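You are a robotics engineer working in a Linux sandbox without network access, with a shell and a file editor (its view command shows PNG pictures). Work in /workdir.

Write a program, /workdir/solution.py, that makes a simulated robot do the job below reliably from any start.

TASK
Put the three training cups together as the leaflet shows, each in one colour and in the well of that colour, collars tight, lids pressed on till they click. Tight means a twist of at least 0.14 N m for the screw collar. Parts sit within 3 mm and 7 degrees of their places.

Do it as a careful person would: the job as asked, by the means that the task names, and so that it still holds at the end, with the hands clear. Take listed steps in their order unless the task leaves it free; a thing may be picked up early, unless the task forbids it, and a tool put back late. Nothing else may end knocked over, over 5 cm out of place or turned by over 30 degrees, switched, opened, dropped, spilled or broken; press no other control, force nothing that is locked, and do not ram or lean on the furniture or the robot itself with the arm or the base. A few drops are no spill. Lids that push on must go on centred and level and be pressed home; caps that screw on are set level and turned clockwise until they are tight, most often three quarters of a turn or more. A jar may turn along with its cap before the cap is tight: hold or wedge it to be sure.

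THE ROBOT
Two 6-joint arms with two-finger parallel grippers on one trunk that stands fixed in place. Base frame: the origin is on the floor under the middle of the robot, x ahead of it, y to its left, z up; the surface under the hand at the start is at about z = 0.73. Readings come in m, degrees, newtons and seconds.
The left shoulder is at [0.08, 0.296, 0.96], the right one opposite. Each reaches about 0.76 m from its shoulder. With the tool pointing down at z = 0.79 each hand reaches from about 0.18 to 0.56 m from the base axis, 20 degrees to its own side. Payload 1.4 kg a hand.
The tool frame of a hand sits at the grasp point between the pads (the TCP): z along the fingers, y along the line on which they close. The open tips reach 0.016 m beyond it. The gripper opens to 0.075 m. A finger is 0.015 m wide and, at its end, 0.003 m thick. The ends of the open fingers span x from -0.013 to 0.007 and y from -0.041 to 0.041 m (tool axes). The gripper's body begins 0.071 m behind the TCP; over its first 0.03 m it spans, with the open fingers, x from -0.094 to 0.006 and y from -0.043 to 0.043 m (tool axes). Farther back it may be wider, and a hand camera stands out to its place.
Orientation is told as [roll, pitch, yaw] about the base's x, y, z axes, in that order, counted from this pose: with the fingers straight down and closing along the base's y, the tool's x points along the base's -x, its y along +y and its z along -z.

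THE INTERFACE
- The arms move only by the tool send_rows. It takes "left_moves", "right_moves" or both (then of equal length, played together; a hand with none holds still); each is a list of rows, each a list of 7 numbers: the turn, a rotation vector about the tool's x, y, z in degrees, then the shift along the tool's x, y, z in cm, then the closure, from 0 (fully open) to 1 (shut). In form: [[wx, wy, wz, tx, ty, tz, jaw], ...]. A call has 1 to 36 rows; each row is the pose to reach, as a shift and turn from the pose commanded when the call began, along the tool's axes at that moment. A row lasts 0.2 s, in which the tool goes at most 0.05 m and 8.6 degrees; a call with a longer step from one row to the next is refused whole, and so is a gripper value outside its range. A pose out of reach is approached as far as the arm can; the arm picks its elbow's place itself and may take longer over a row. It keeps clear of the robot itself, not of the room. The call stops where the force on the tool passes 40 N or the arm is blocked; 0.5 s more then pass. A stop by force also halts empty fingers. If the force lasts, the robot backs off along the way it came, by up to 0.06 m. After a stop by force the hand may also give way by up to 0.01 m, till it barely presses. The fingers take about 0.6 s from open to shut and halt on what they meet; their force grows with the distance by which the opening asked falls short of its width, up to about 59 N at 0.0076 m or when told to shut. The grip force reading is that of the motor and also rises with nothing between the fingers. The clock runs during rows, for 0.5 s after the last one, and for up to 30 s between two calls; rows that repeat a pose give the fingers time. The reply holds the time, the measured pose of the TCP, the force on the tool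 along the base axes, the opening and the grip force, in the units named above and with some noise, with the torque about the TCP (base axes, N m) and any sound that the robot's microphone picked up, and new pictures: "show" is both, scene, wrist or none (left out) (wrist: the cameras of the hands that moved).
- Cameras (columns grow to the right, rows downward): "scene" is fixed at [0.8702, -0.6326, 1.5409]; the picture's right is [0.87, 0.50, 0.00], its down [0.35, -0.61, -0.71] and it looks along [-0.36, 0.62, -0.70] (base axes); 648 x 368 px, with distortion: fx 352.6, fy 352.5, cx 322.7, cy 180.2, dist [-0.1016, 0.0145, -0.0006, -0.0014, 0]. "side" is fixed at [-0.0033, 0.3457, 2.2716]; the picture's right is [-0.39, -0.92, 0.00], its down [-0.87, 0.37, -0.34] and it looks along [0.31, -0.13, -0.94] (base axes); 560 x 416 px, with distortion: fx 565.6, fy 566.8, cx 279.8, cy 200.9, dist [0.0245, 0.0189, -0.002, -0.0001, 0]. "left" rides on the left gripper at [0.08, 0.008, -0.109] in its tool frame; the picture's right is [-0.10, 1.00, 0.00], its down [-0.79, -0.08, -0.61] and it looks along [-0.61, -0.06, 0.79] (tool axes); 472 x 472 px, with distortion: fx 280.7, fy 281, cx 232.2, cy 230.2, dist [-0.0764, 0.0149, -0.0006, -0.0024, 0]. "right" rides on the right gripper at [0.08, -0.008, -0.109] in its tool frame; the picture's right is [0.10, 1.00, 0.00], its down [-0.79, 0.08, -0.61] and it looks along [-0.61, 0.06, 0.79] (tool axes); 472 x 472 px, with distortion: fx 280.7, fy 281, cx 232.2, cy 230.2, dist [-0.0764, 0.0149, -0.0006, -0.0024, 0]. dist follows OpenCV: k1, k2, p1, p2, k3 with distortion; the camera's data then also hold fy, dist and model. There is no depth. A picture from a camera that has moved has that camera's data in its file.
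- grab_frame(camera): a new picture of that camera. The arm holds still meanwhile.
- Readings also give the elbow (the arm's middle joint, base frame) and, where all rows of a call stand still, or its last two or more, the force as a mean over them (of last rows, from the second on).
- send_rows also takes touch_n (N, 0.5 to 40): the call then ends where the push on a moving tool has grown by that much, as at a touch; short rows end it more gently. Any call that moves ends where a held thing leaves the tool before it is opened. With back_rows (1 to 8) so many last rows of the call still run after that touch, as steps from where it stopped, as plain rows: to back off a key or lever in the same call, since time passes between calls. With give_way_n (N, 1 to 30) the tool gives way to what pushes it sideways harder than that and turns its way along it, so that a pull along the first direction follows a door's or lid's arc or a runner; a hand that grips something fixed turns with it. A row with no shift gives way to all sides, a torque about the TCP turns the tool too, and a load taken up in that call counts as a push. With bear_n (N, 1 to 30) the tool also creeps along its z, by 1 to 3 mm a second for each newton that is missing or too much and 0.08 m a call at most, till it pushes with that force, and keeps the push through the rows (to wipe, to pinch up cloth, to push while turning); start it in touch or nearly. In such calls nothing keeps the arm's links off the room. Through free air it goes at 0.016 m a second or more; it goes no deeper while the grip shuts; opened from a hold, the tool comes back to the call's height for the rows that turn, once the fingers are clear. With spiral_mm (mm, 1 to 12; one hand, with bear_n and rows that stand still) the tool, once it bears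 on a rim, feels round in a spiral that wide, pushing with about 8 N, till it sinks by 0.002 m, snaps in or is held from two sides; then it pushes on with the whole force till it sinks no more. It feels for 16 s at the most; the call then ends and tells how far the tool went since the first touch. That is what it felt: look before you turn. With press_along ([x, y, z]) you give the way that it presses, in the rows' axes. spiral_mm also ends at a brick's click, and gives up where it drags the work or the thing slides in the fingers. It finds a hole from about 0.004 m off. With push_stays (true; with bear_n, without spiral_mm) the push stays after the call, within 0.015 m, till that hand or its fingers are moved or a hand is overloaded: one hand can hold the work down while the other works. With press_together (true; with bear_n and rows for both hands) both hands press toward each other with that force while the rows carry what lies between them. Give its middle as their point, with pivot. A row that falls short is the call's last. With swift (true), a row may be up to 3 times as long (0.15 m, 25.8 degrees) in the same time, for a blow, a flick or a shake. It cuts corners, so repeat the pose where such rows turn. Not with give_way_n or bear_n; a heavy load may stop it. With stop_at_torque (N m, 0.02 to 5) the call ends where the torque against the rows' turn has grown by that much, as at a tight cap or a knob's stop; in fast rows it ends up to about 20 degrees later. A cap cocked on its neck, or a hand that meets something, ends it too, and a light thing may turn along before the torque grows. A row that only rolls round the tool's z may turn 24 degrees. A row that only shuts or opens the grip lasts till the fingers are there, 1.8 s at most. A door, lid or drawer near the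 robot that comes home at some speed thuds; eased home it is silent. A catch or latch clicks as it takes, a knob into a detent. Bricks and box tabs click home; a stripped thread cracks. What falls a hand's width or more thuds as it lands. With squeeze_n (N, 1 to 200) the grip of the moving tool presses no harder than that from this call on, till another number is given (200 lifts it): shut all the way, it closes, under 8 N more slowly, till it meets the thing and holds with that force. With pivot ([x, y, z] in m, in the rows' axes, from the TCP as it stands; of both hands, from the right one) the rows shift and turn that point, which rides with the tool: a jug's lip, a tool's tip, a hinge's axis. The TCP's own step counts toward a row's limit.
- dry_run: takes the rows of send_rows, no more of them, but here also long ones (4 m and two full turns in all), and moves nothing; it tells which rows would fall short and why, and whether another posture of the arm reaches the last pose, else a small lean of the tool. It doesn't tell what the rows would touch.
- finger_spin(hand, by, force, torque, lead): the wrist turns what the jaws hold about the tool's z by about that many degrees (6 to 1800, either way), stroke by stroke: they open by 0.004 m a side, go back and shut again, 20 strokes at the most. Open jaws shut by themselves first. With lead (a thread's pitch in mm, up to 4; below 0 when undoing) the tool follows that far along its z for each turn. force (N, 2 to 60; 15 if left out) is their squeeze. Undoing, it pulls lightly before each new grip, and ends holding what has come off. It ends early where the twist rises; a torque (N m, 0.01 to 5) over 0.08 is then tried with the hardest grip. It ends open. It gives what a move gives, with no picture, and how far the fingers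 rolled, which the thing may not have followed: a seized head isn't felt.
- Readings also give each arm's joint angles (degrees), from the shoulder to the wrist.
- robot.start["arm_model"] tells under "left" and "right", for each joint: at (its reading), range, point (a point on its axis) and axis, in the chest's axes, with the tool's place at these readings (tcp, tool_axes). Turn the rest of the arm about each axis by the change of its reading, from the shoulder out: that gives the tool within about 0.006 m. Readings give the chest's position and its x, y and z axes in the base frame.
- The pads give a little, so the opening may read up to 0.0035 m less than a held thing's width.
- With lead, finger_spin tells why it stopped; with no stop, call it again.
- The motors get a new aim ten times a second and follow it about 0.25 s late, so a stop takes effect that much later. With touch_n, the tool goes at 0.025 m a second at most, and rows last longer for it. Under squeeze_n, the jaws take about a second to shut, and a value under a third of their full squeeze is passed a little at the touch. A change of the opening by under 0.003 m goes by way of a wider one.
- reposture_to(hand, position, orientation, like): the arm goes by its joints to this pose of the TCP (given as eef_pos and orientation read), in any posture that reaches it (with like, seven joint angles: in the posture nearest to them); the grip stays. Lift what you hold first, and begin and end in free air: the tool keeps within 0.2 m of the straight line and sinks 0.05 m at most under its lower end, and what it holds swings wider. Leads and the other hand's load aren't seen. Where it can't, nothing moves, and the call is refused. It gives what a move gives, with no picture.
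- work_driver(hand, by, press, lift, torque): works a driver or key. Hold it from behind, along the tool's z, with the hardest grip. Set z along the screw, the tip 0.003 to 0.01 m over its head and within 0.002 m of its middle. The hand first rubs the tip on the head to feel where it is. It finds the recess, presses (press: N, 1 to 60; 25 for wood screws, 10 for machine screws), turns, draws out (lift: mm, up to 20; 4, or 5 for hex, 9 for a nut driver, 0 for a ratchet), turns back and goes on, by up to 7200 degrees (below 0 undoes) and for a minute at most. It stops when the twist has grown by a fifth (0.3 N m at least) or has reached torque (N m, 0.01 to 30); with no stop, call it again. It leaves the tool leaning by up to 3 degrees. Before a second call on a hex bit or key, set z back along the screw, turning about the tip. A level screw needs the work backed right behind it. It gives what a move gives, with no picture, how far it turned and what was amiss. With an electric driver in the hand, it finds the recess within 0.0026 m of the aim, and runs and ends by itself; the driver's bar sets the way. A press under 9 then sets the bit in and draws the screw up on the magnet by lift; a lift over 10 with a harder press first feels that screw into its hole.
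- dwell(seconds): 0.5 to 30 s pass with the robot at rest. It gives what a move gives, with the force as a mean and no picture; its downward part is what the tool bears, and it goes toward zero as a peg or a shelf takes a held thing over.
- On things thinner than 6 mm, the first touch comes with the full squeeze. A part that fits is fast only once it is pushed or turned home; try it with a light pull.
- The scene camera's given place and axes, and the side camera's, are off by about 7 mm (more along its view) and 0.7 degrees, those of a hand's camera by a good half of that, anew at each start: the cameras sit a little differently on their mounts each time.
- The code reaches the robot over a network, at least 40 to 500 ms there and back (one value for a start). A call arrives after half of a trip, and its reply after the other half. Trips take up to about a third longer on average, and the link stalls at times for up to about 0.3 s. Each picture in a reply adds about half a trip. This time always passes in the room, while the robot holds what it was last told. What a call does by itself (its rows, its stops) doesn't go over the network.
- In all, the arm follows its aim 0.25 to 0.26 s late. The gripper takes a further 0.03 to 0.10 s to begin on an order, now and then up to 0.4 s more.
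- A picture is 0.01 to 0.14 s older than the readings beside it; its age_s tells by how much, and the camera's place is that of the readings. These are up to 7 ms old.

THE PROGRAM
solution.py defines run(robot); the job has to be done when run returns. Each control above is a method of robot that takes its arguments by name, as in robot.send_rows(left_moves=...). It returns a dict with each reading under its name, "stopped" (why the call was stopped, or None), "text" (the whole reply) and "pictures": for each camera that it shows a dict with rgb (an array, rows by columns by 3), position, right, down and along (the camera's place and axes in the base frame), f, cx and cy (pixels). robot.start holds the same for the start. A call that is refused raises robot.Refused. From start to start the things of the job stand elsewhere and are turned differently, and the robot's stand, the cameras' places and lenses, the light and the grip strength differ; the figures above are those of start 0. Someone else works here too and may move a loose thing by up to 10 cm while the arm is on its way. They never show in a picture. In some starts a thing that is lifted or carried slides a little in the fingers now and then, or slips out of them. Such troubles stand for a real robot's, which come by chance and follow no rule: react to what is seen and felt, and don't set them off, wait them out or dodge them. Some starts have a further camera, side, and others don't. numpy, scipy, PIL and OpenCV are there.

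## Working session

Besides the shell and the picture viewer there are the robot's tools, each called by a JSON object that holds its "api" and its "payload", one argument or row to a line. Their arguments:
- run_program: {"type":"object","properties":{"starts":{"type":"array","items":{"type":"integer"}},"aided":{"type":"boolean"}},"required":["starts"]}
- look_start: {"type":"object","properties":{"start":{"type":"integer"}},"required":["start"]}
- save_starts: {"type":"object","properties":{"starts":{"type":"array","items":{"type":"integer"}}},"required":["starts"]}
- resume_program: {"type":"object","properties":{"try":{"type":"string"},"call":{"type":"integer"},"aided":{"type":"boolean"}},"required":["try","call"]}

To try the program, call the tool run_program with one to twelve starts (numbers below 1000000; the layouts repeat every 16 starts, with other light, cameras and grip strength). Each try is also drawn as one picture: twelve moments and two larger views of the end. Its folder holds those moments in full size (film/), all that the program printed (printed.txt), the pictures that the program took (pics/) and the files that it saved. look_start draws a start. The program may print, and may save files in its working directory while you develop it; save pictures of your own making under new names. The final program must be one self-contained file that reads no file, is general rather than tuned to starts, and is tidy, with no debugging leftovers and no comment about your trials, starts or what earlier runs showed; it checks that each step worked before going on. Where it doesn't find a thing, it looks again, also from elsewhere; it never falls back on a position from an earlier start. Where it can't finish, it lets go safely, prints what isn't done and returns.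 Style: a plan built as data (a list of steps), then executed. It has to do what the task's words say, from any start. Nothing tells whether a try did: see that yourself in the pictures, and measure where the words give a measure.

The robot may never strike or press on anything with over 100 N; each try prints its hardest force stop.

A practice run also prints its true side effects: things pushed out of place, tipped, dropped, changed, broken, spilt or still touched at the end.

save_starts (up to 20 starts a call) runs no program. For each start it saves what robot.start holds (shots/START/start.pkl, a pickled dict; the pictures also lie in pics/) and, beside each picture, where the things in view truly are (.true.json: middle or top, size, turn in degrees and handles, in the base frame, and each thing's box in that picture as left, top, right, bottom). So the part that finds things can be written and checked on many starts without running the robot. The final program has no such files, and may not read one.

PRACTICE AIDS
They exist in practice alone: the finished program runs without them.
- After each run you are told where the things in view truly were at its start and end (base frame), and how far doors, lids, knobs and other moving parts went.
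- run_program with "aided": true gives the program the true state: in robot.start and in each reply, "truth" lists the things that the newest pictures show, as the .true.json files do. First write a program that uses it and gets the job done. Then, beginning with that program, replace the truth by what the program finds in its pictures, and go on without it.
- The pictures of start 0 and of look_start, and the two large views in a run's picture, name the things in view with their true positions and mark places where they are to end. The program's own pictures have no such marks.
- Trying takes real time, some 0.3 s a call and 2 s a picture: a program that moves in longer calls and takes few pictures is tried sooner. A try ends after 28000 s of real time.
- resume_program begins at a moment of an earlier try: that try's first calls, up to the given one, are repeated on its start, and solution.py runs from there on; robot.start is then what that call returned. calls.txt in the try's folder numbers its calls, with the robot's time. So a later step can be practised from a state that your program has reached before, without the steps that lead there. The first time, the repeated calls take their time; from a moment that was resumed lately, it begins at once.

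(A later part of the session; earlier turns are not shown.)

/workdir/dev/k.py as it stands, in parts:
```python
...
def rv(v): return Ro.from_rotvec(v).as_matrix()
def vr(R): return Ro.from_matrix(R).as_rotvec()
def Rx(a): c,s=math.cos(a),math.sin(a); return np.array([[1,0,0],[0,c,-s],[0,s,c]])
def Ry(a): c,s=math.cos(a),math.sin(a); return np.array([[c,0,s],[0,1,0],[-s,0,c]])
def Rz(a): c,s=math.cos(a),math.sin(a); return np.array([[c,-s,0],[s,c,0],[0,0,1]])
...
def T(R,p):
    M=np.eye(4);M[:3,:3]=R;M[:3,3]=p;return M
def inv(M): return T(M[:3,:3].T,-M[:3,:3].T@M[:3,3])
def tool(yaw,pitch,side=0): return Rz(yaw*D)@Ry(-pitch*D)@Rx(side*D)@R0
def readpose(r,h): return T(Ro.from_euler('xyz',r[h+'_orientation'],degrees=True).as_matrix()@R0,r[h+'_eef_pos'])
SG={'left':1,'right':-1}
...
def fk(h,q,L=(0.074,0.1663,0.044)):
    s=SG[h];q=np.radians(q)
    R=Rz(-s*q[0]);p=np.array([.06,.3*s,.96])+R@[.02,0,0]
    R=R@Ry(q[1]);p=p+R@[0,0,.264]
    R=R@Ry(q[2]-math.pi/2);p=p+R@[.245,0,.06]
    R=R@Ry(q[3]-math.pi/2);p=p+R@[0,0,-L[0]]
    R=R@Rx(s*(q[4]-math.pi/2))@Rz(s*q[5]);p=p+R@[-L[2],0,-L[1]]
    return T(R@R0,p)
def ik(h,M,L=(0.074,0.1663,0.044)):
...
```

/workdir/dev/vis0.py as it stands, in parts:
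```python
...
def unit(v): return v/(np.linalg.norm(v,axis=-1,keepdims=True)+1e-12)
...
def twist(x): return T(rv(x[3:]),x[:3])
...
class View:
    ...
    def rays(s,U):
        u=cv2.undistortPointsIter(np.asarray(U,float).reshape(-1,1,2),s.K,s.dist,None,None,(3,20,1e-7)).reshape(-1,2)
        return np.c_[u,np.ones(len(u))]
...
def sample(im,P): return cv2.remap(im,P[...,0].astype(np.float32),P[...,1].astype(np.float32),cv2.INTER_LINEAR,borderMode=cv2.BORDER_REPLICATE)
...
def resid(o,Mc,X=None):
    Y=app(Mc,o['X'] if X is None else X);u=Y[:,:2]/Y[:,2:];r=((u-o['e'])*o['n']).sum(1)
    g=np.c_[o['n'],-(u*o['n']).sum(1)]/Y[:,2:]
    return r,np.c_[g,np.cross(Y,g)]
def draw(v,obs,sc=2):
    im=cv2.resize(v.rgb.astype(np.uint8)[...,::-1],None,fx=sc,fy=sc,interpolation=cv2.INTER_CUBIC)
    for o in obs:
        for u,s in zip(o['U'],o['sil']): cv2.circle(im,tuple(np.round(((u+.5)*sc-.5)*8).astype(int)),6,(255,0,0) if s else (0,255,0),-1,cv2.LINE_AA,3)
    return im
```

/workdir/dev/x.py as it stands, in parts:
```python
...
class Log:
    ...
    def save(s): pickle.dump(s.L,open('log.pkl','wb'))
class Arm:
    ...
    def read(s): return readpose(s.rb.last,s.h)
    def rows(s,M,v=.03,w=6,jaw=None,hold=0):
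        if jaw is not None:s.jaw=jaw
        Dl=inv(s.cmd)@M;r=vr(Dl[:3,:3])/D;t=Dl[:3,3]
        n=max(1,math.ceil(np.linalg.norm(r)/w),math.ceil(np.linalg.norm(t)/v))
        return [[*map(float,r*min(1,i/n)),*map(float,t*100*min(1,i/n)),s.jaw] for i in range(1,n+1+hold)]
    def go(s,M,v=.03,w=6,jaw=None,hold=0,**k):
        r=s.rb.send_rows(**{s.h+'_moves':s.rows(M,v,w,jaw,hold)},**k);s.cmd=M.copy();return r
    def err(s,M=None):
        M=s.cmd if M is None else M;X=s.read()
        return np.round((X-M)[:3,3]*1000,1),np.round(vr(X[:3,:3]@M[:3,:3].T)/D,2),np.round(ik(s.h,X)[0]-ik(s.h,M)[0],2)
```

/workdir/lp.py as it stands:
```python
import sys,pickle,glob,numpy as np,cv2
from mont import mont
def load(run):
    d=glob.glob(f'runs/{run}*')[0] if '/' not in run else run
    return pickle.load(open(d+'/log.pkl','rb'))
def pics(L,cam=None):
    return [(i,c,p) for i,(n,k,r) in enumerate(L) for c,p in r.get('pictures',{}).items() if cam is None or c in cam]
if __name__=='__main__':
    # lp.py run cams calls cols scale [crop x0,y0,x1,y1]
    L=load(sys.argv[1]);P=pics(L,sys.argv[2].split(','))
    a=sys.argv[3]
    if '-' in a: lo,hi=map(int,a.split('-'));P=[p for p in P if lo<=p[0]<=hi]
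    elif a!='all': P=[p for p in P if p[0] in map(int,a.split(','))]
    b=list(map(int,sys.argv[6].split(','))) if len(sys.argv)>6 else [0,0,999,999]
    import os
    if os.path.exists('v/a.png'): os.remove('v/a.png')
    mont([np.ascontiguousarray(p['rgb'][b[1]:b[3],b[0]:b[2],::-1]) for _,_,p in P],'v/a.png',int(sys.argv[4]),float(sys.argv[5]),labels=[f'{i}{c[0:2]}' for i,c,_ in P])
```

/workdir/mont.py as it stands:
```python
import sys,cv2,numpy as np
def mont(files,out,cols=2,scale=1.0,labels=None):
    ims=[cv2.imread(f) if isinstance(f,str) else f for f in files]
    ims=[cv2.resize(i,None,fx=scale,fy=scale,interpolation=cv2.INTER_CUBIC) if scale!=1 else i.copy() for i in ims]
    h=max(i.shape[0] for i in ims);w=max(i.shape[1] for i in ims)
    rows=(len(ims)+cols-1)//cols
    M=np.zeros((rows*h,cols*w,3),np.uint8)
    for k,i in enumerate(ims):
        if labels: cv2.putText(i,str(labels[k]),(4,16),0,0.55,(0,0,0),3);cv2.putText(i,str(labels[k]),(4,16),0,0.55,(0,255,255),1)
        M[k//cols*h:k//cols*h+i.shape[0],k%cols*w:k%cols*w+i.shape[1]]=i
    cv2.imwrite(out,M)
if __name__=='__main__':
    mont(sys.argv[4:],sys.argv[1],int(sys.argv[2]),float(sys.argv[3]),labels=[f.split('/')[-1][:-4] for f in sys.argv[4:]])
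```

View /workdir/v/a.png

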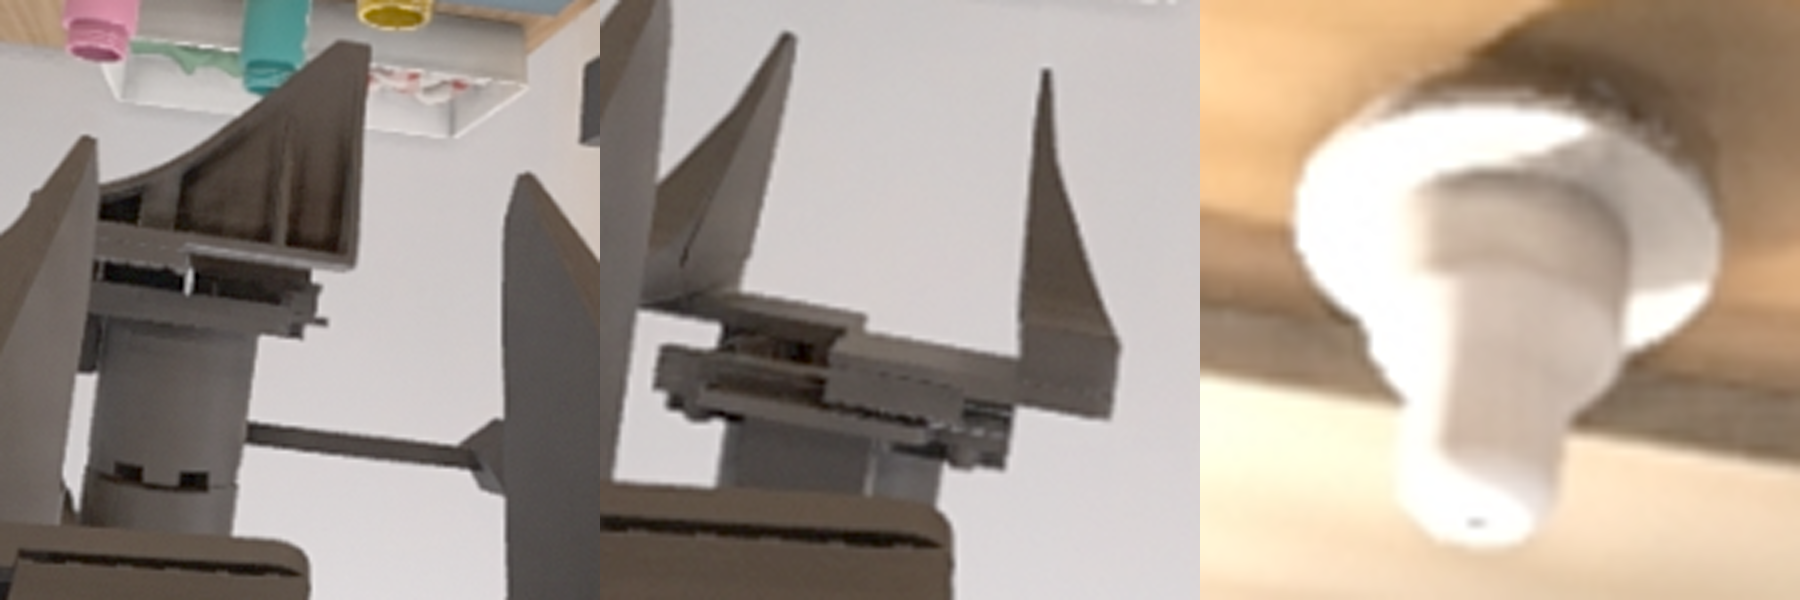

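```bash
cd /workdir; cat > t7.py <<'E'
from t2 import *
from scipy.optimize import least_squares
F0=np.array([[6,22,-50],[6,6,-8],[7,3,16],[7,0,16],[-2,0,16],[-40,0,-25.]])
NS=[14,10,2,3,18]
def fpts(F,w):
    X=[];Tn=[];G=[]
    for g in (1,-1):
        P=F*MM*[1,g,1]+[0,g*w/2,0]
        for a,b,n in zip(P,P[1:],NS):
            X+=[a+(b-a)*(k+.5)/n for k in range(n)];Tn+=[b-a]*n;G+=[g]*n
    return np.array(X),unit(np.array(Tn)),np.array(G)
def fedges(v,Mc,F,w,k):
    X,Tn,G=fpts(F,w);U=v.px(app(Mc,X));t=unit(v.px(app(Mc,X+1e-4*Tn))-U);n=np.c_[-t[:,1],t[:,0]]*G[:,None]
    s=np.arange(-k-1,k+1.01,.5);P=U[:,None]+s[:,None]*n[:,None];Y=v.rgb.mean(2)
    c=(sample(Y,P)+sample(Y,P+t[:,None])+sample(Y,P-t[:,None]))/3
    g=c[:,2:]-c[:,:-2];gl=g/(c[:,1:-1]+10);j=(gl[:,1:-1]*(g[:,1:-1]>=g[:,2:])*(g[:,1:-1]>=g[:,:-2])*np.exp(-.5*(s[2:-2]/k)**2)).argmax(1);r=np.arange(len(X))
    a,b,cg=g[r,j],g[r,j+1],g[r,j+2];off=s[2:-2][j]+.5*np.clip(.5*(a-cg)/np.minimum(a-2*b+cg,-1e-6),-.5,.5)
    E=U+off[:,None]*n;e=v.rays(E);tt=unit(v.rays(E+t)-e)
    return dict(X=X,e=e[:,:2],n=np.c_[-tt[:,1],tt[:,0]]*v.f,w=np.maximum(b,0)**2/(b*b+36),U=U,sil=G>0)
if __name__=='__main__':
  cams={}
  for s in range(16):
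    d=pickle.load(open(f'shots/{s}/start.pkl','rb'))
    for h in SG:
        v=View(d['pictures'][h]);cams[s,h]=[(v,d[h+'_gripper_width'],inv(v.nom)@readpose(d,h))]
  for s in (0,3,10,13):
    L=load(f'004_start{s}')
    for h,ii in (('left',(2,3,5)),('right',(29,30,32))):
        for i in ii: d=L[i][2];v=View(d['pictures'][h]);cams[s,h].append((v,d[h+'_gripper_width'],inv(v.nom)@readpose(d,h)))
  F=F0.copy();off={c:np.zeros(6) for c in cams};free=np.ones((6,3),bool);free[3:,1]=False;free[2:5,2]=False;free[0,2]=free[5,2]=False;free[0,0]=False
  P0=np.diag([1/.003**2]*3+[1/.004**2]*3)
  for k in (20,16,12,8,6,4,3,3,3,3,3,3,3,3):
    n=free.sum();Hs=np.eye(n)/3**2;bs=(F-F0)[free]/3**2;keep={};Q=[]
    for c,vs in cams.items():
      obs=[fedges(v,twist(off[c])@Mc,F,w,k) for v,w,Mc in vs]
      for it in range(3):
        H=np.zeros((6+n,6+n));b=np.zeros(6+n);H[:6,:6]=P0;b[:6]=P0@off[c]
        for o,(v,w,Mc) in zip(obs,vs):
            M=twist(off[c])@Mc;r,J=resid(o,M);Jp=[]
            for m in range(n):
                F2=F.copy();F2[free]+=np.eye(n)[m]*.01;Jp.append((resid(o,M,fpts(F2,w)[0])[0]-r)/.01)
            J=np.c_[J,np.array(Jp).T];W=o['w']/(1+(r/(k/4))**2)**2;H+=J.T@(J*W[:,None]);b+=J.T@(W*r)
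        d=-np.linalg.solve(H[:6,:6],b[:6]);off[c]+=d
      Q.append(W.mean());K=H[6:,:6]@np.linalg.inv(H[:6,:6]);Hs+=H[6:,6:]-K@H[:6,6:];bs+=b[6:]-K@b[:6];keep[c]=K
    if k<10:
        d=-np.linalg.solve(Hs,bs);F[free]+=d
        for c in cams: off[c]-=keep[c].T@d
    print(k,np.round(np.mean(Q),2),np.round(np.min(Q),2))
  print(np.round(F,1).tolist());A=np.array(list(off.values()));print(A.mean(0)*1000,A.std(0)*1000)
  pickle.dump((F,off),open('fing.pkl','wb'))
  ims=[]
  for c in list(cams)[:8]:
    v,w,Mc=cams[c][0];print(c,np.round(off[c]*1000,1));ims.append(draw(v,[fedges(v,twist(off[c])@Mc,F,w,3)],2)[340:700,60:900])
  mont(ims[:4],'v/a.png',2,1)
E
python3 t7.py
```

```text
20 0.83 0.52
16 0.86 0.8
12 0.82 0.76
8 0.71 0.65
6 0.87 0.78
4 0.83 0.71
3 0.78 0.66
3 0.78 0.66
3 0.78 0.65
3 0.78 0.66
3 0.78 0.65
3 0.78 0.66
3 0.78 0.65
3 0.78 0.65
[[6.0, 23.7, -50.0], [5.8, 7.6, -10.7], [6.2, 2.5, 16.0], [5.5, 0.0, 16.0], [-6.5, 0.0, 16.0], [-35.7, 0.0, -25.0]]
[-0.14477503  0.02580046 -0.89686714  0.01651429 -0.39174016 -0.33945463] [2.66885904 2.16507697 4.16836717 1.79395949 1.76281055 3.04181976]
(0, 'left') [ 3.2  0.4  1.3  0.8 -1.7  4.1]
(0, 'right') [ 5.6 -2.6  2.7  3.9 -0.  -2.7]
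(1, 'left') [ 1.   1.3 -3.2 -0.2 -0.1 -3.6]
(1, 'right') [ 1.2  1.7 -6.6 -1.1 -1.1 -1.6]
(2, 'left') [ 2.5  2.9  5.2 -0.2 -0.7 -5.6]
(2, 'right') [-1.1  4.4  1.8  1.1 -2.8 -3.4]
(3, 'left') [-1.7  1.7  0.   2.9 -0.7  2.7]
(3, 'right') [ 0.4  3.7  3.2  0.4 -4.3 -3.3]
```

View /workdir/v/a.png

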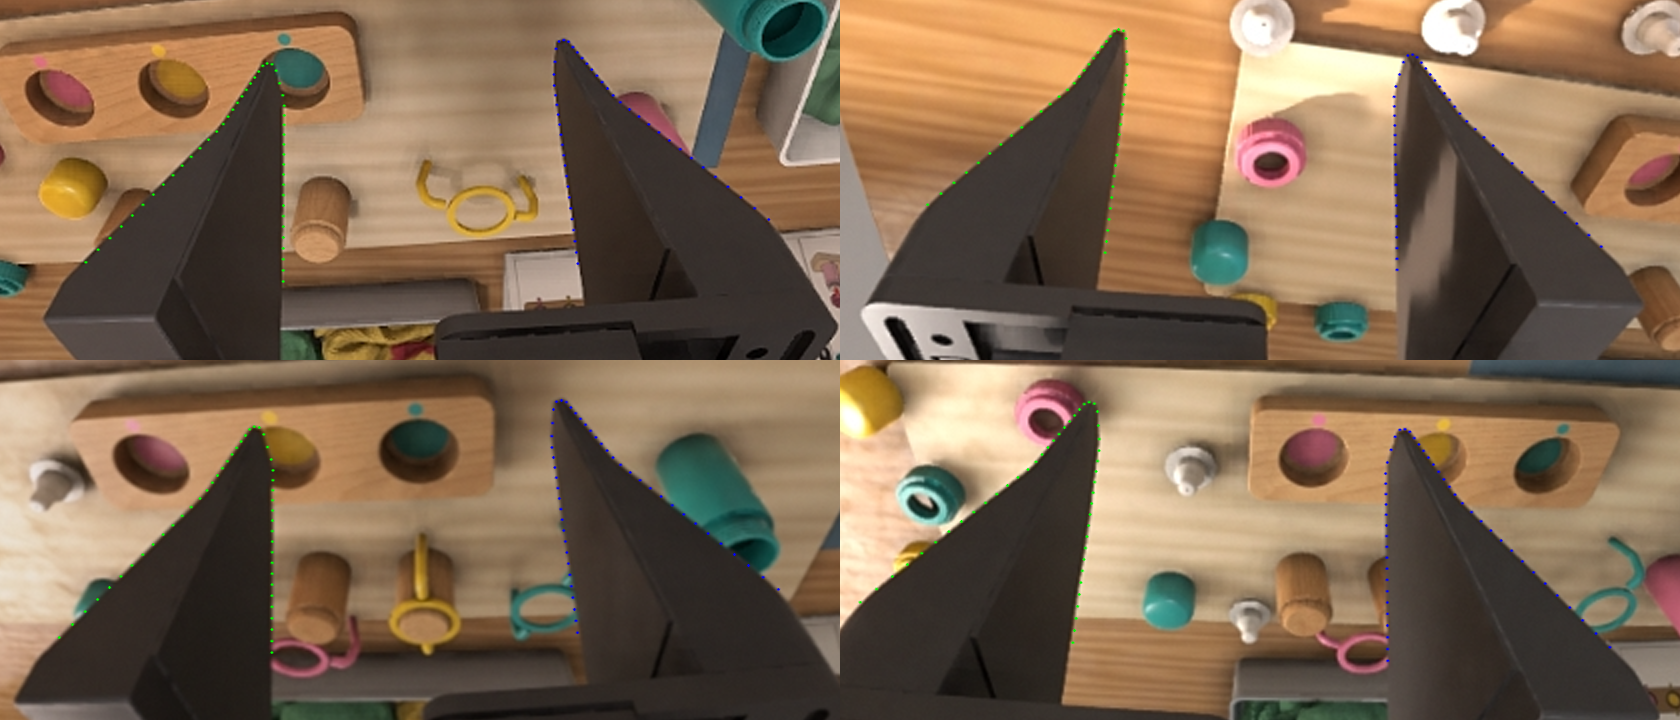

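```bash
cd /workdir
cat > solution.py <<'E'
import sys,os
sys.path.insert(0,'/workdir/dev')
from x import *
def run(robot):
    rb=Log(robot);f=open('out.txt','w')
    try:
        L=Arm(rb,'left')
        M=T(tool(-30,25),[.46,.05,.93]);L.go(M,hold=2);q0=ik('left',M)[0]
        def rq(): return ik('left',L.read())[0]
        for a in [0,.2,.4,.6,.8,1,1.2,1.4,1.6,1.8,2,2.1,2.2,2.2,2,1.8,1.6,1.4,1.2,1,.8,.6,.4,.2,0,-.2,-.4,-.6,1,-1,1.5,1.6]:
            q=q0+a*np.array([.5,1,-1,1,1,1]);r=L.go(fk('left',q));print(a,np.round(rq()-q0,2),np.round(rq()-q,2),r['left_contact_force'],file=f)
        rng=np.random.default_rng(0)
        for n,hold in ((8,1),(8,2),(14,1)):
          for k in range(5):
            q=q0+rng.normal(size=6)*2;L.go(fk('left',q));e0=L.err()[0];rows=[]
            for i in range(n):
                Dl=inv(L.cmd)@fk('left',q+(-1)**i*(1-i/n)*np.array([.6,1.4,-1.2,1,.9,.8]))
                rows+=[[*(vr(Dl[:3,:3])/D),*(Dl[:3,3]*100),0]]*hold
            rows.append([0]*7);rb.send_rows(left_moves=np.array(rows).tolist());print('dither',n,hold,e0,*L.err(),file=f)
    finally: rb.save()
E
```

```text
(no output)
```

{"api": "run_program", "payload": {
  "starts": [0]
}}

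```text
start 0: the program ran to its end; ended at 103 s after 63 calls; force stops 0; side effects: none; picture: runs/006_start0/film.png
truly, at the start (base frame, m): training cup middle [0.405, 0.454, 0.79], turned -77.0 degrees; handle ring middle [0.656, -0.068, 0.764], turned -144.0 degrees; drinking spout middle [0.367, -0.252, 0.749], turned 122.0 degrees; training cup middle [0.343, 0.296, 0.779], turned 71.0 degrees; handle ring middle [0.578, 0.271, 0.77], turned -17.0 degrees; drinking spout middle [0.346, -0.11, 0.749], turned -109.0 degrees; training cup middle [0.532, 0.405, 0.79], turned 134.0 degrees; handle ring middle [0.342, 0.166, 0.759], turned -153.0 degrees; drinking spout middle [0.379, -0.382, 0.754], turned -5.0 degrees; screw collar middle [0.688, -0.251, 0.75], turned -44.0 degrees; cup lid middle [0.595, -0.383, 0.758], turned 44.0 degrees; screw collar middle [0.685, -0.344, 0.751], turned -126.0 degrees; cup lid middle [0.558, -0.097, 0.758], turned 89.0 degrees; screw collar middle [0.484, -0.358, 0.753], turned 65.0 degrees; cup lid middle [0.515, -0.182, 0.758], turned -132.0 degrees; cup holder middle [0.455, 0.04, 0.754], turned -90.0 degrees
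truly, at the end (base frame, m): training cup middle [0.405, 0.454, 0.79], turned -77.0 degrees; handle ring middle [0.656, -0.068, 0.764], turned -144.0 degrees; drinking spout middle [0.367, -0.252, 0.749], turned 122.0 degrees; training cup middle [0.343, 0.296, 0.779], turned 71.0 degrees; handle ring middle [0.578, 0.271, 0.77], turned -17.0 degrees; drinking spout middle [0.346, -0.11, 0.749], turned -109.0 degrees; training cup middle [0.532, 0.405, 0.79], turned 134.0 degrees; handle ring middle [0.342, 0.166, 0.759], turned -153.0 degrees; drinking spout middle [0.379, -0.382, 0.754], turned -5.0 degrees; screw collar middle [0.688, -0.251, 0.75], turned -44.0 degrees; cup lid middle [0.595, -0.383, 0.758], turned 44.0 degrees; screw collar middle [0.685, -0.344, 0.751], turned -126.0 degrees; cup lid middle [0.558, -0.097, 0.758], turned 89.0 degrees; screw collar middle [0.484, -0.358, 0.753], turned 65.0 degrees; cup lid middle [0.515, -0.182, 0.758], turned -132.0 degrees; cup holder middle [0.455, 0.04, 0.754], turned -90.0 degrees
```

```bash
cd /workdir; cat runs/006*/out.txt | sed 's/  */ /g; s/\[ /[/g; s/ \]/]/g'
```

```text
0 [-0.29 -1.01 0.94 0.16 -0.17 0.28] [-0.29 -1.01 0.94 0.16 -0.17 0.28] [-1.3, 1.8, 0.0]
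0.2 [-0.29 -1.01 0.94 0.16 -0.17 0.28] [-0.39 -1.21 1.14 -0.04 -0.37 0.08] [-2.5, 1.9, -0.6]
0.4 [0.14 -0.45 0.28 0.29 0.48 0.4] [-0.06 -0.85 0.68 -0.11 0.08 0.] [-0.6, 1.3, -0.4]
0.6 [0.14 -0.45 0.28 0.29 0.48 0.4] [-0.16 -1.05 0.88 -0.31 -0.12 -0.2] [-2.1, 0.7, -0.5]
0.8 [0.28 0.21 -0.29 0.51 0.71 0.72] [-0.12 -0.59 0.51 -0.29 -0.09 -0.08] [-2.9, 3.1, -0.9]
1 [0.29 0.24 -0.38 0.57 0.71 0.72] [-0.21 -0.76 0.62 -0.43 -0.29 -0.28] [-2.0, 1.2, -1.0]
1.2 [0.5 0.65 -0.91 1.12 1.12 1.02] [-0.1 -0.55 0.29 -0.08 -0.08 -0.18] [-1.1, 1.4, -1.1]
1.4 [0.59 0.52 -0.64 0.88 1.16 1.1] [-0.11 -0.88 0.76 -0.52 -0.24 -0.3] [-1.7, 1.9, -0.8]
1.6 [0.74 0.96 -1.17 1.39 1.49 1.43] [-0.06 -0.64 0.43 -0.21 -0.11 -0.17] [-0.7, 0.4, 0.4]
1.8 [0.79 0.96 -1.15 1.37 1.5 1.47] [-0.11 -0.84 0.65 -0.43 -0.3 -0.33] [-1.5, -0.3, -0.8]
2 [0.92 1.54 -1.8 1.98 2. 1.79] [-0.08 -0.46 0.2 -0.02 0. -0.21] [-2.6, 1.5, -0.8]
2.1 [0.92 1.54 -1.84 2.03 2. 1.79] [-0.13 -0.56 0.26 -0.07 -0.1 -0.31] [-2.0, 2.1, -0.3]
2.2 [1. 1.52 -1.84 2.05 2.04 1.87] [-0.1 -0.68 0.36 -0.15 -0.16 -0.33] [-1.6, 1.9, 0.3]
2.2 [1. 1.52 -1.84 2.05 2.04 1.87] [-0.1 -0.68 0.36 -0.15 -0.16 -0.33] [-2.2, 0.9, 0.4]
2 [1.01 1.43 -1.67 1.87 2.01 1.78] [0.01 -0.57 0.33 -0.13 0.01 -0.22] [-1.2, 2.3, -1.3]
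1.8 [0.96 1.63 -2.13 1.92 1.94 1.82] [0.06 -0.17 -0.33 0.12 0.14 0.02] [0.3, -0.3, 0.2]
1.6 [0.91 1.62 -2.09 1.88 1.92 1.77] [0.11 0.02 -0.49 0.28 0.32 0.17] [-0.3, 0.3, 1.0]
1.4 [0.76 1.41 -1.78 1.66 1.52 1.54] [0.06 0.01 -0.38 0.26 0.12 0.14] [3.6, -2.6, 0.8]
1.2 [0.71 1.54 -1.81 1.64 1.4 1.5] [0.11 0.34 -0.61 0.44 0.2 0.3] [0.7, -0.4, 0.6]
1 [0.56 1.48 -1.28 1.26 1.11 1.08] [0.06 0.48 -0.28 0.26 0.11 0.08] [1.1, -0.6, 0.5]
0.8 [0.54 1.46 -1.2 1.2 1.11 1.06] [0.14 0.66 -0.4 0.4 0.31 0.26] [-0.3, 1.4, -0.9]
0.6 [0.37 1.42 -1.21 1.12 0.71 0.82] [0.07 0.82 -0.61 0.52 0.11 0.22] [2.7, -1.1, -0.8]
0.4 [0.37 1.43 -1.19 1.1 0.71 0.82] [0.17 1.03 -0.79 0.7 0.31 0.42] [1.7, -1.6, 0.1]
0.2 [0.38 0.8 -0.03 0.36 0.69 0.54] [0.28 0.6 0.17 0.16 0.49 0.34] [1.7, -1.3, 1.0]
0 [0.38 0.8 -0.03 0.36 0.69 0.54] [0.38 0.8 -0.03 0.36 0.69 0.54] [1.9, -1.6, 0.3]
-0.2 [0.04 0.63 0.04 0.13 -0.03 0.23] [0.14 0.83 -0.16 0.33 0.17 0.43] [2.7, -0.5, 0.2]
-0.4 [0.01 0.41 0.15 0.04 -0.06 -0.07] [0.21 0.81 -0.25 0.44 0.34 0.33] [2.2, -1.7, 0.8]
-0.6 [0. 0.41 0.1 0.09 0.04 -0.08] [0.3 1.01 -0.5 0.69 0.64 0.52] [2.6, -1.6, 0.0]
1 [0.34 0.46 -0.18 0.57 1.12 0.78] [-0.16 -0.54 0.82 -0.43 0.12 -0.22] [-0.2, 0.1, -0.1]
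-1 [-0.2 -0.03 1.01 -0.99 -0.64 -0.72] [0.3 0.97 0.01 0.01 0.36 0.28] [2.1, -1.5, -0.3]
1.5 [0.59 0.56 -0.61 0.73 1.49 1.37] [-0.16 -0.94 0.89 -0.77 -0.01 -0.13] [-3.5, 2.2, -1.1]
1.6 [0.59 0.79 -0.74 0.83 1.44 1.28] [-0.21 -0.81 0.86 -0.77 -0.16 -0.32] [-1.7, 1.2, -1.0]
dither 8 1 [-0.1 0.2 -7.8] [-0.7 1.5 -2.9] [0.24 0.35 0.1] [-0.11 0.15 0.34 -0.07 0.01 -0.01]
dither 8 1 [-2.9 3.7 1.8] [-1. 1. -1.3] [0.19 0.35 0.07] [-0.05 0.07 0.09 0.24 -0.03 0.04]
dither 8 1 [-2.1 -0.5 -10.7] [-0. -0.1 -2.6] [0.05 0.27 0.15] [0. 0.29 0.07 -0.1 0.01 0.17]
dither 8 1 [3.3 -0.8 7.1] [-1.4 -0.2 -2.3] [0.15 0.24 -0.05] [0.12 0.08 0.35 -0.15 0.02 0.06]
dither 8 1 [-2.5 3.4 -7.5] [-1. 1.1 -3.3] [0.27 0.3 -0.11] [-0.03 0.08 0.5 -0.18 -0.02 -0.15]
dither 8 2 [-0.8 -1.8 -6.2] [-1.1 0.9 -2.1] [0.2 0.43 -0.1] [-0.06 0.16 0.11 0.19 -0.1 -0.13]
dither 8 2 [3.3 0.7 2.6] [-0.3 0.2 -0.9] [-0.07 0.33 -0.05] [-0.09 0.19 -0.11 0.17 -0.27 -0.05]
dither 8 2 [-1.8 1.1 2.7] [-1. 1.2 -0.6] [0.12 0.14 0.06] [-0.05 -0.17 0.37 -0.02 0.02 0.]
dither 8 2 [0.8 1.2 6.7] [-1. 1.3 -3.9] [0.27 0.5 0.06] [-0.09 0.3 0.29 -0.03 -0.08 0.]
dither 8 2 [-0.7 1.7 -7.7] [-1.7 0.6 -3.] [0.13 0.41 -0.03] [0. 0.08 0.48 -0.13 -0.09 0.]
dither 14 1 [0.3 1.4 -4.6] [-0. 0. -0.9] [0.16 0.1 0.14] [0.04 0.18 -0.1 0.09 0.15 0.13]
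dither 14 1 [-2.6 5.1 0.9] [-0.5 0.6 0.2] [0.03 0.1 0.03] [-0.03 -0.09 0.09 0.1 -0.03 0.01]
dither 14 1 [0.7 0.4 -6.3] [-2. 0.8 -2.2] [0.19 0.5 0.1] [0.02 0.05 0.29 0.18 -0.06 0.16]
dither 14 1 [-2.2 0.3 2.8] [-0.4 -0.2 -1.1] [0.05 0.17 -0.12] [0.03 0.15 -0.02 0.04 -0.07 -0.06]
dither 14 1 [1.3 -2.3 -6.] [-1.7 -0.6 -1.7] [0.11 0.42 -0.19] [0.13 0.2 0.02 0.21 -0.12 -0.02]
```

```bash
cd /workdir
cat >> t6.py <<'E'
    pickle.dump(x,open(f'arm_{f[7:-4]}.pkl','wb'))
E
python3 t6.py >/dev/null; cat > dev/y.py <<'E'
from x import *
from vis0 import twist,app,unit
import re
def links(h,q):
    s=SG[h];q=np.radians(q);A=[];P=[]
    R=Rz(-s*q[0]);p=np.array([.06,.3*s,.96]);A.append([0,0,-s]);P.append(p);p=p+R@[.02,0,0]
    A.append(R[:,1]);P.append(p);R=R@Ry(q[1]);p=p+R@[0,0,.264]
    A.append(R[:,1]);P.append(p);R=R@Ry(q[2]-math.pi/2);p=p+R@[.245,0,.06]
    A.append(R[:,1]);P.append(p);R=R@Ry(q[3]-math.pi/2);p=p+R@[0,0,-.074]
    A.append(s*R[:,0]);P.append(p);R=R@Rx(s*(q[4]-math.pi/2));A.append(s*R[:,2]);P.append(p)
    return np.array(A,float),np.array(P)
def model(h,X,x):
    q=ik(h,X)[0];A,P=links(h,q);dq=x[6:12].copy();com=X[:3,3]-X[:3,2]*.13
    tq=lambda j,p:np.cross(p-P[j],[0,0,-1])@A[j]
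    dq[1]+=x[12]*(tq(1,P[2])*.6+tq(1,P[3])*.5+tq(1,com)*.5)/1.6;dq[2]+=x[13]*(tq(2,P[3])*.5+tq(2,com)*.5);dq[3]+=x[14]*tq(3,com);dq[4]+=x[15]*tq(4,com)
    E=np.eye(4)
    for j in range(6):
        R=rv(A[j]*dq[j]);E=E@T(R,P[j]-R@P[j])
    return T(np.eye(3),P[0])@twist(x[16:22])@T(np.eye(3),-P[0])@E@X@twist(x[:6])
def up(M,d): return T(np.eye(3),[0,0,d])@M
def fmt(a): return '['+' '.join('%.1f'%v for v in a)+']'
class CA(Arm):
    def __init__(s,rb,h,start,f):
        super().__init__(rb,h);s.f=f;s.x=pickle.load(open(f'/workdir/arm_start{start}_{h}.pkl','rb'))
        d=pickle.load(open(f'/workdir/shots/{start}/start.pkl','rb'));p=d['pictures'][h]
        U,_,Vt=np.linalg.svd(np.c_[p['right'],p['down'],p['along']]);C=inv(readpose(d,h))@T(U@Vt,p['position'])
        s.C=C@twist(pickle.load(open('/workdir/fing.pkl','rb'))[1][start,h])@inv(C)
        s.jaw=0 if rb.start[h+'_gripper_width']>.07 else 1
    def true(s,X=None): return model(s.h,s.read() if X is None else X,s.x)@s.C
    def need(s,M):
        X=M.copy()
        for i in range(4): X=X@inv(s.true(X))@M
        return X
    def say(s,tag,r):
        h=s.h;X=s.true();ex=[l for l in r['text'].split('\n') if not re.match(r'(left_|right_|chest|time_s|(left|right) joints allow)',l)]
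        print(len(s.rb.L)-1,tag,h[0],fmt(X[:3,3]*1000),'c-r',fmt((s.cmd-s.read())[:3,3]*1000),'F',fmt(r[h+'_contact_force']),'T',r[h+'_wrist_torque'],'w%.1f g%.0f'%(r[h+'_gripper_width']*1000,r[h+'_grip_force']),r['stopped'] or '',*ex,file=s.f,flush=True)
    def to(s,M,tag='',**k):
        r=s.go(s.need(M),**k)
        if tag or r['stopped']: s.say(tag,r)
        if r['stopped'] or 'out of reach' in r['text']: s.cmd=s.read()
        return r
    def send(s,Ms,**k):
        rows=[]
        for M in Ms:
            Dl=inv(s.cmd)@M;rows.append([*map(float,vr(Dl[:3,:3])/D),*map(float,Dl[:3,3]*100),s.jaw])
        r=s.rb.send_rows(**{s.h+'_moves':rows},**k);s.cmd=Ms[-1].copy();return r
    def dither(s,n=12,a=1,**k):
        q=ik(s.h,s.cmd)[0];B=inv(fk(s.h,q))@s.cmd
        return s.send([fk(s.h,q+a*(-1)**i*(1-i/n)*np.array([.6,1.4,-1.2,1,.9,.8]))@B for i in range(n+1)],**k)
    def settle(s,M,tag='',tol=.001,**k):
        X=s.need(M);s.go(X);r=s.dither()
        for i in range(4):
            e=X@inv(s.read())
            if np.linalg.norm((X-s.read())[:3,3])<tol: break
            Y=s.read();s.go(T(rv(.7*vr(X[:3,:3]@Y[:3,:3].T))@s.cmd[:3,:3],s.cmd[:3,3]+.7*(X-Y)[:3,3]));r=s.dither()
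        s.say(tag+' settled%d'%i+fmt((s.true()-M)[:3,3]*1000),r)
    def rel(s,d,tag='',**k):
        r=s.go(T(np.eye(3),d)@s.cmd,**k)
        if tag or r['stopped']: s.say(tag,r)
        if r['stopped']: s.cmd=s.read()
        return r
    def grip(s,j,tag='',**k):
        r=s.go(s.cmd,jaw=j,hold=1,**k);s.say(tag,r);return r
    def see(s,name,near,cam=None):
        r=s.rb.grab_frame(camera=cam or s.h);c=[t for t in r['truth'] if name in t['name']];t=min(c,key=lambda t:np.linalg.norm(np.array(t['centre'])[:2]-near[:2]))
        print('   ',[(t['name'][-5:],t['centre'],t['yaw'],t['tilt']) for t in r['truth'] if np.linalg.norm(np.array(t['centre'])[:2]-near[:2])<.04],file=s.f,flush=True);return np.array(t['centre'])
E
cat > solution.py <<'E'
import sys,os
sys.path.insert(0,'/workdir/dev')
from y import *
def run(robot):
    rb=Log(robot);f=open('out.txt','w')
    try:
        L=CA(rb,'left',0,f);R=CA(rb,'right',0,f)
        W=np.array([.455,-.055,.748])
        c=np.array([.532,.405,.741]);G=T(tool(12,25),c+[0,0,.066])
        L.to(up(G,.12));L.settle(up(G,.05),'pre');L.to(G,'at',v=.015);L.settle(G,'at');L.grip(1,'grip',squeeze_n=15);L.see('cup',c)
        L.to(up(G,.14),'lift');p=L.see('cup',c);print(np.round(inv(L.true())@[*p,1],4),file=f)
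        hold=inv(L.true())@[*p,1]
        Rm=tool(-42,25);P=T(Rm,W+[0,0,.049]-Rm@hold[:3])
        L.to(up(P,.14));L.to(up(P,.05));L.settle(up(P,.030),'above');L.see('cup',W)
        for i in range(5): L.rel([0,0,-.008],'down',v=.004)
        L.see('cup',W);L.grip(0,'open');L.rel([0,0,.12],'up');L.see('cup',W)
        c=np.array([.342,.166,.786]);G=T(tool(-153+90,20),c)
        L.to(up(G,.12));L.settle(up(G,.03),'pre');L.settle(G,'at');L.see('ring',c);L.grip(1,'grip',squeeze_n=15);L.see('ring',c)
        L.to(up(G,.14),'lift');p=L.see('ring',c)
    finally: rb.save()
E
```

```text
(no output)
```

{"api": "run_program", "payload": {
  "starts": [0],
  "aided": true
}}

```text
start 0: the program ran to its end; ended at 95 s after 52 calls; force stops 0; side effects: cups pink handles is still touched; picture: runs/007_start0/film.png
truly, at the start (base frame, m): training cup middle [0.405, 0.454, 0.79], turned -77.0 degrees; handle ring middle [0.656, -0.068, 0.764], turned -144.0 degrees; drinking spout middle [0.367, -0.252, 0.749], turned 122.0 degrees; training cup middle [0.343, 0.296, 0.779], turned 71.0 degrees; handle ring middle [0.578, 0.271, 0.77], turned -17.0 degrees; drinking spout middle [0.346, -0.11, 0.749], turned -109.0 degrees; training cup middle [0.532, 0.405, 0.79], turned 134.0 degrees; handle ring middle [0.342, 0.166, 0.759], turned -153.0 degrees; drinking spout middle [0.379, -0.382, 0.754], turned -5.0 degrees; screw collar middle [0.688, -0.251, 0.75], turned -44.0 degrees; cup lid middle [0.595, -0.383, 0.758], turned 44.0 degrees; screw collar middle [0.685, -0.344, 0.751], turned -126.0 degrees; cup lid middle [0.558, -0.097, 0.758], turned 89.0 degrees; screw collar middle [0.484, -0.358, 0.753], turned 65.0 degrees; cup lid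 middle [0.515, -0.182, 0.758], turned -132.0 degrees; cup holder middle [0.455, 0.04, 0.754], turned -90.0 degrees
truly, at the end (base frame, m): training cup middle [0.405, 0.454, 0.79], turned -77.0 degrees; handle ring middle [0.656, -0.068, 0.764], turned -144.0 degrees; drinking spout middle [0.367, -0.252, 0.749], turned 122.0 degrees; training cup middle [0.343, 0.296, 0.779], turned 71.0 degrees; handle ring middle [0.578, 0.271, 0.77], turned -17.0 degrees; drinking spout middle [0.346, -0.11, 0.749], turned -109.0 degrees; training cup middle [0.456, -0.056, 0.797], turned 80.0 degrees; handle ring middle [0.34, 0.168, 0.892], turned -153.0 degrees; drinking spout middle [0.379, -0.382, 0.754], turned -5.0 degrees; screw collar middle [0.688, -0.251, 0.75], turned -44.0 degrees; cup lid middle [0.595, -0.383, 0.758], turned 44.0 degrees; screw collar middle [0.685, -0.344, 0.751], turned -126.0 degrees; cup lid middle [0.558, -0.097, 0.758], turned 89.0 degrees; screw collar middle [0.484, -0.358, 0.753], turned 65.0 degrees; cup lid middle [0.515, -0.182, 0.758], turned -132.0 degrees; cup holder middle [0.455, 0.04, 0.754], turned -90.0 degrees
```

```bash
cd /workdir; cat runs/007*/out.txt; python3 lp.py 007 left 1-999 4 .9 0,0,472,380
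```

```text
9 pre settled3[-0.6 -0.2 -0.4] l [531.4 404.8 856.6] c-r [2.1 0.4 2.5] F [0.7 0.7 -1.0] T [-0.04, 0.0, 0.0] w74.9 g0 
10 at l [533.7 405.2 813.9] c-r [-1.8 -0.2 -7.1] F [0.0 -0.5 0.5] T [0.01, 0.04, -0.04] w74.9 g0 
16 at settled2[-0.0 0.3 -0.3] l [532.0 405.3 806.7] c-r [1.1 0.2 1.3] F [-0.3 1.0 0.8] T [0.0, 0.0, 0.0] w74.9 g0 
17 grip l [532.4 405.5 807.2] c-r [0.7 0.0 0.8] F [-0.9 -0.3 -0.5] T [-0.01, 0.02, 0.02] w50.7 g14 
    [('g cup', [0.532, 0.406, 0.79], 134.0, 0)]
19 lift l [530.1 404.5 937.1] c-r [2.0 0.5 10.2] F [-0.3 0.2 -2.3] T [-0.02, -0.02, -0.03] w50.7 g14 
    [('g cup', [0.529, 0.405, 0.919], 134.0, 1)]
[8.20e-03 7.00e-04 1.61e-02 1.00e+00]
28 above settled2[0.1 0.5 0.2] l [455.1 -55.5 845.3] c-r [2.0 -1.6 4.8] F [-0.7 0.4 -0.7] T [-0.03, -0.02, 0.03] w50.7 g14 
    [('g cup', [0.453, -0.056, 0.827], 80.0, 0)]
30 down l [456.5 -57.0 843.4] c-r [0.6 0.0 -1.4] F [-0.7 0.1 -0.4] T [0.01, -0.01, 0.0] w50.7 g14 
31 down l [456.2 -57.8 839.0] c-r [0.9 0.8 -5.1] F [-0.2 1.0 0.5] T [0.04, 0.03, -0.01] w50.7 g15 
32 down l [457.2 -57.4 833.0] c-r [-0.1 0.4 -7.2] F [0.6 0.6 0.4] T [0.02, -0.02, 0.0] w50.7 g14 
33 down l [456.5 -56.4 822.8] c-r [0.7 -0.5 -4.9] F [-0.2 -0.6 0.1] T [0.06, 0.01, 0.0] w50.7 g14 
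34 down l [456.7 -56.3 815.6] c-r [0.5 -0.6 -5.7] F [0.4 -0.4 0.7] T [0.01, 0.04, -0.02] w50.7 g14 
    [('g cup', [0.455, -0.056, 0.798], 80.0, 0)]
36 open l [456.8 -57.1 814.9] c-r [0.4 0.2 -5.1] F [-1.7 0.1 1.1] T [-0.02, 0.0, 0.04] w74.8 g0 
37 up l [456.3 -58.2 927.6] c-r [0.2 0.8 2.4] F [-0.6 0.3 0.3] T [-0.02, -0.08, 0.02] w74.8 g0 
    [('g cup', [0.456, -0.056, 0.797], 80.0, 0)]
43 pre settled1[-0.8 -0.1 -0.2] l [341.2 165.9 815.8] c-r [1.4 0.3 0.5] F [0.2 -0.1 0.1] T [0.02, 0.02, 0.04] w74.8 g0 
47 at settled1[-0.1 0.2 0.3] l [341.9 166.2 786.3] c-r [1.2 -0.1 -0.1] F [-0.1 -0.2 0.6] T [0.0, 0.01, 0.01] w74.8 g0 
    [(' ring', [0.342, 0.166, 0.759], -153.0, 0)]
49 grip l [342.3 166.1 786.4] c-r [0.8 0.0 -0.2] F [0.8 -1.4 0.3] T [0.02, 0.03, -0.02] w56.3 g14 
    [(' ring', [0.343, 0.166, 0.759], -153.0, 0)]
51 lift l [339.9 167.0 921.2] c-r [2.1 -1.0 4.8] F [-0.1 0.7 -2.3] T [-0.04, -0.06, 0.0] w56.3 g14 
    [(' ring', [0.34, 0.168, 0.892], -153.0, 1)]
```

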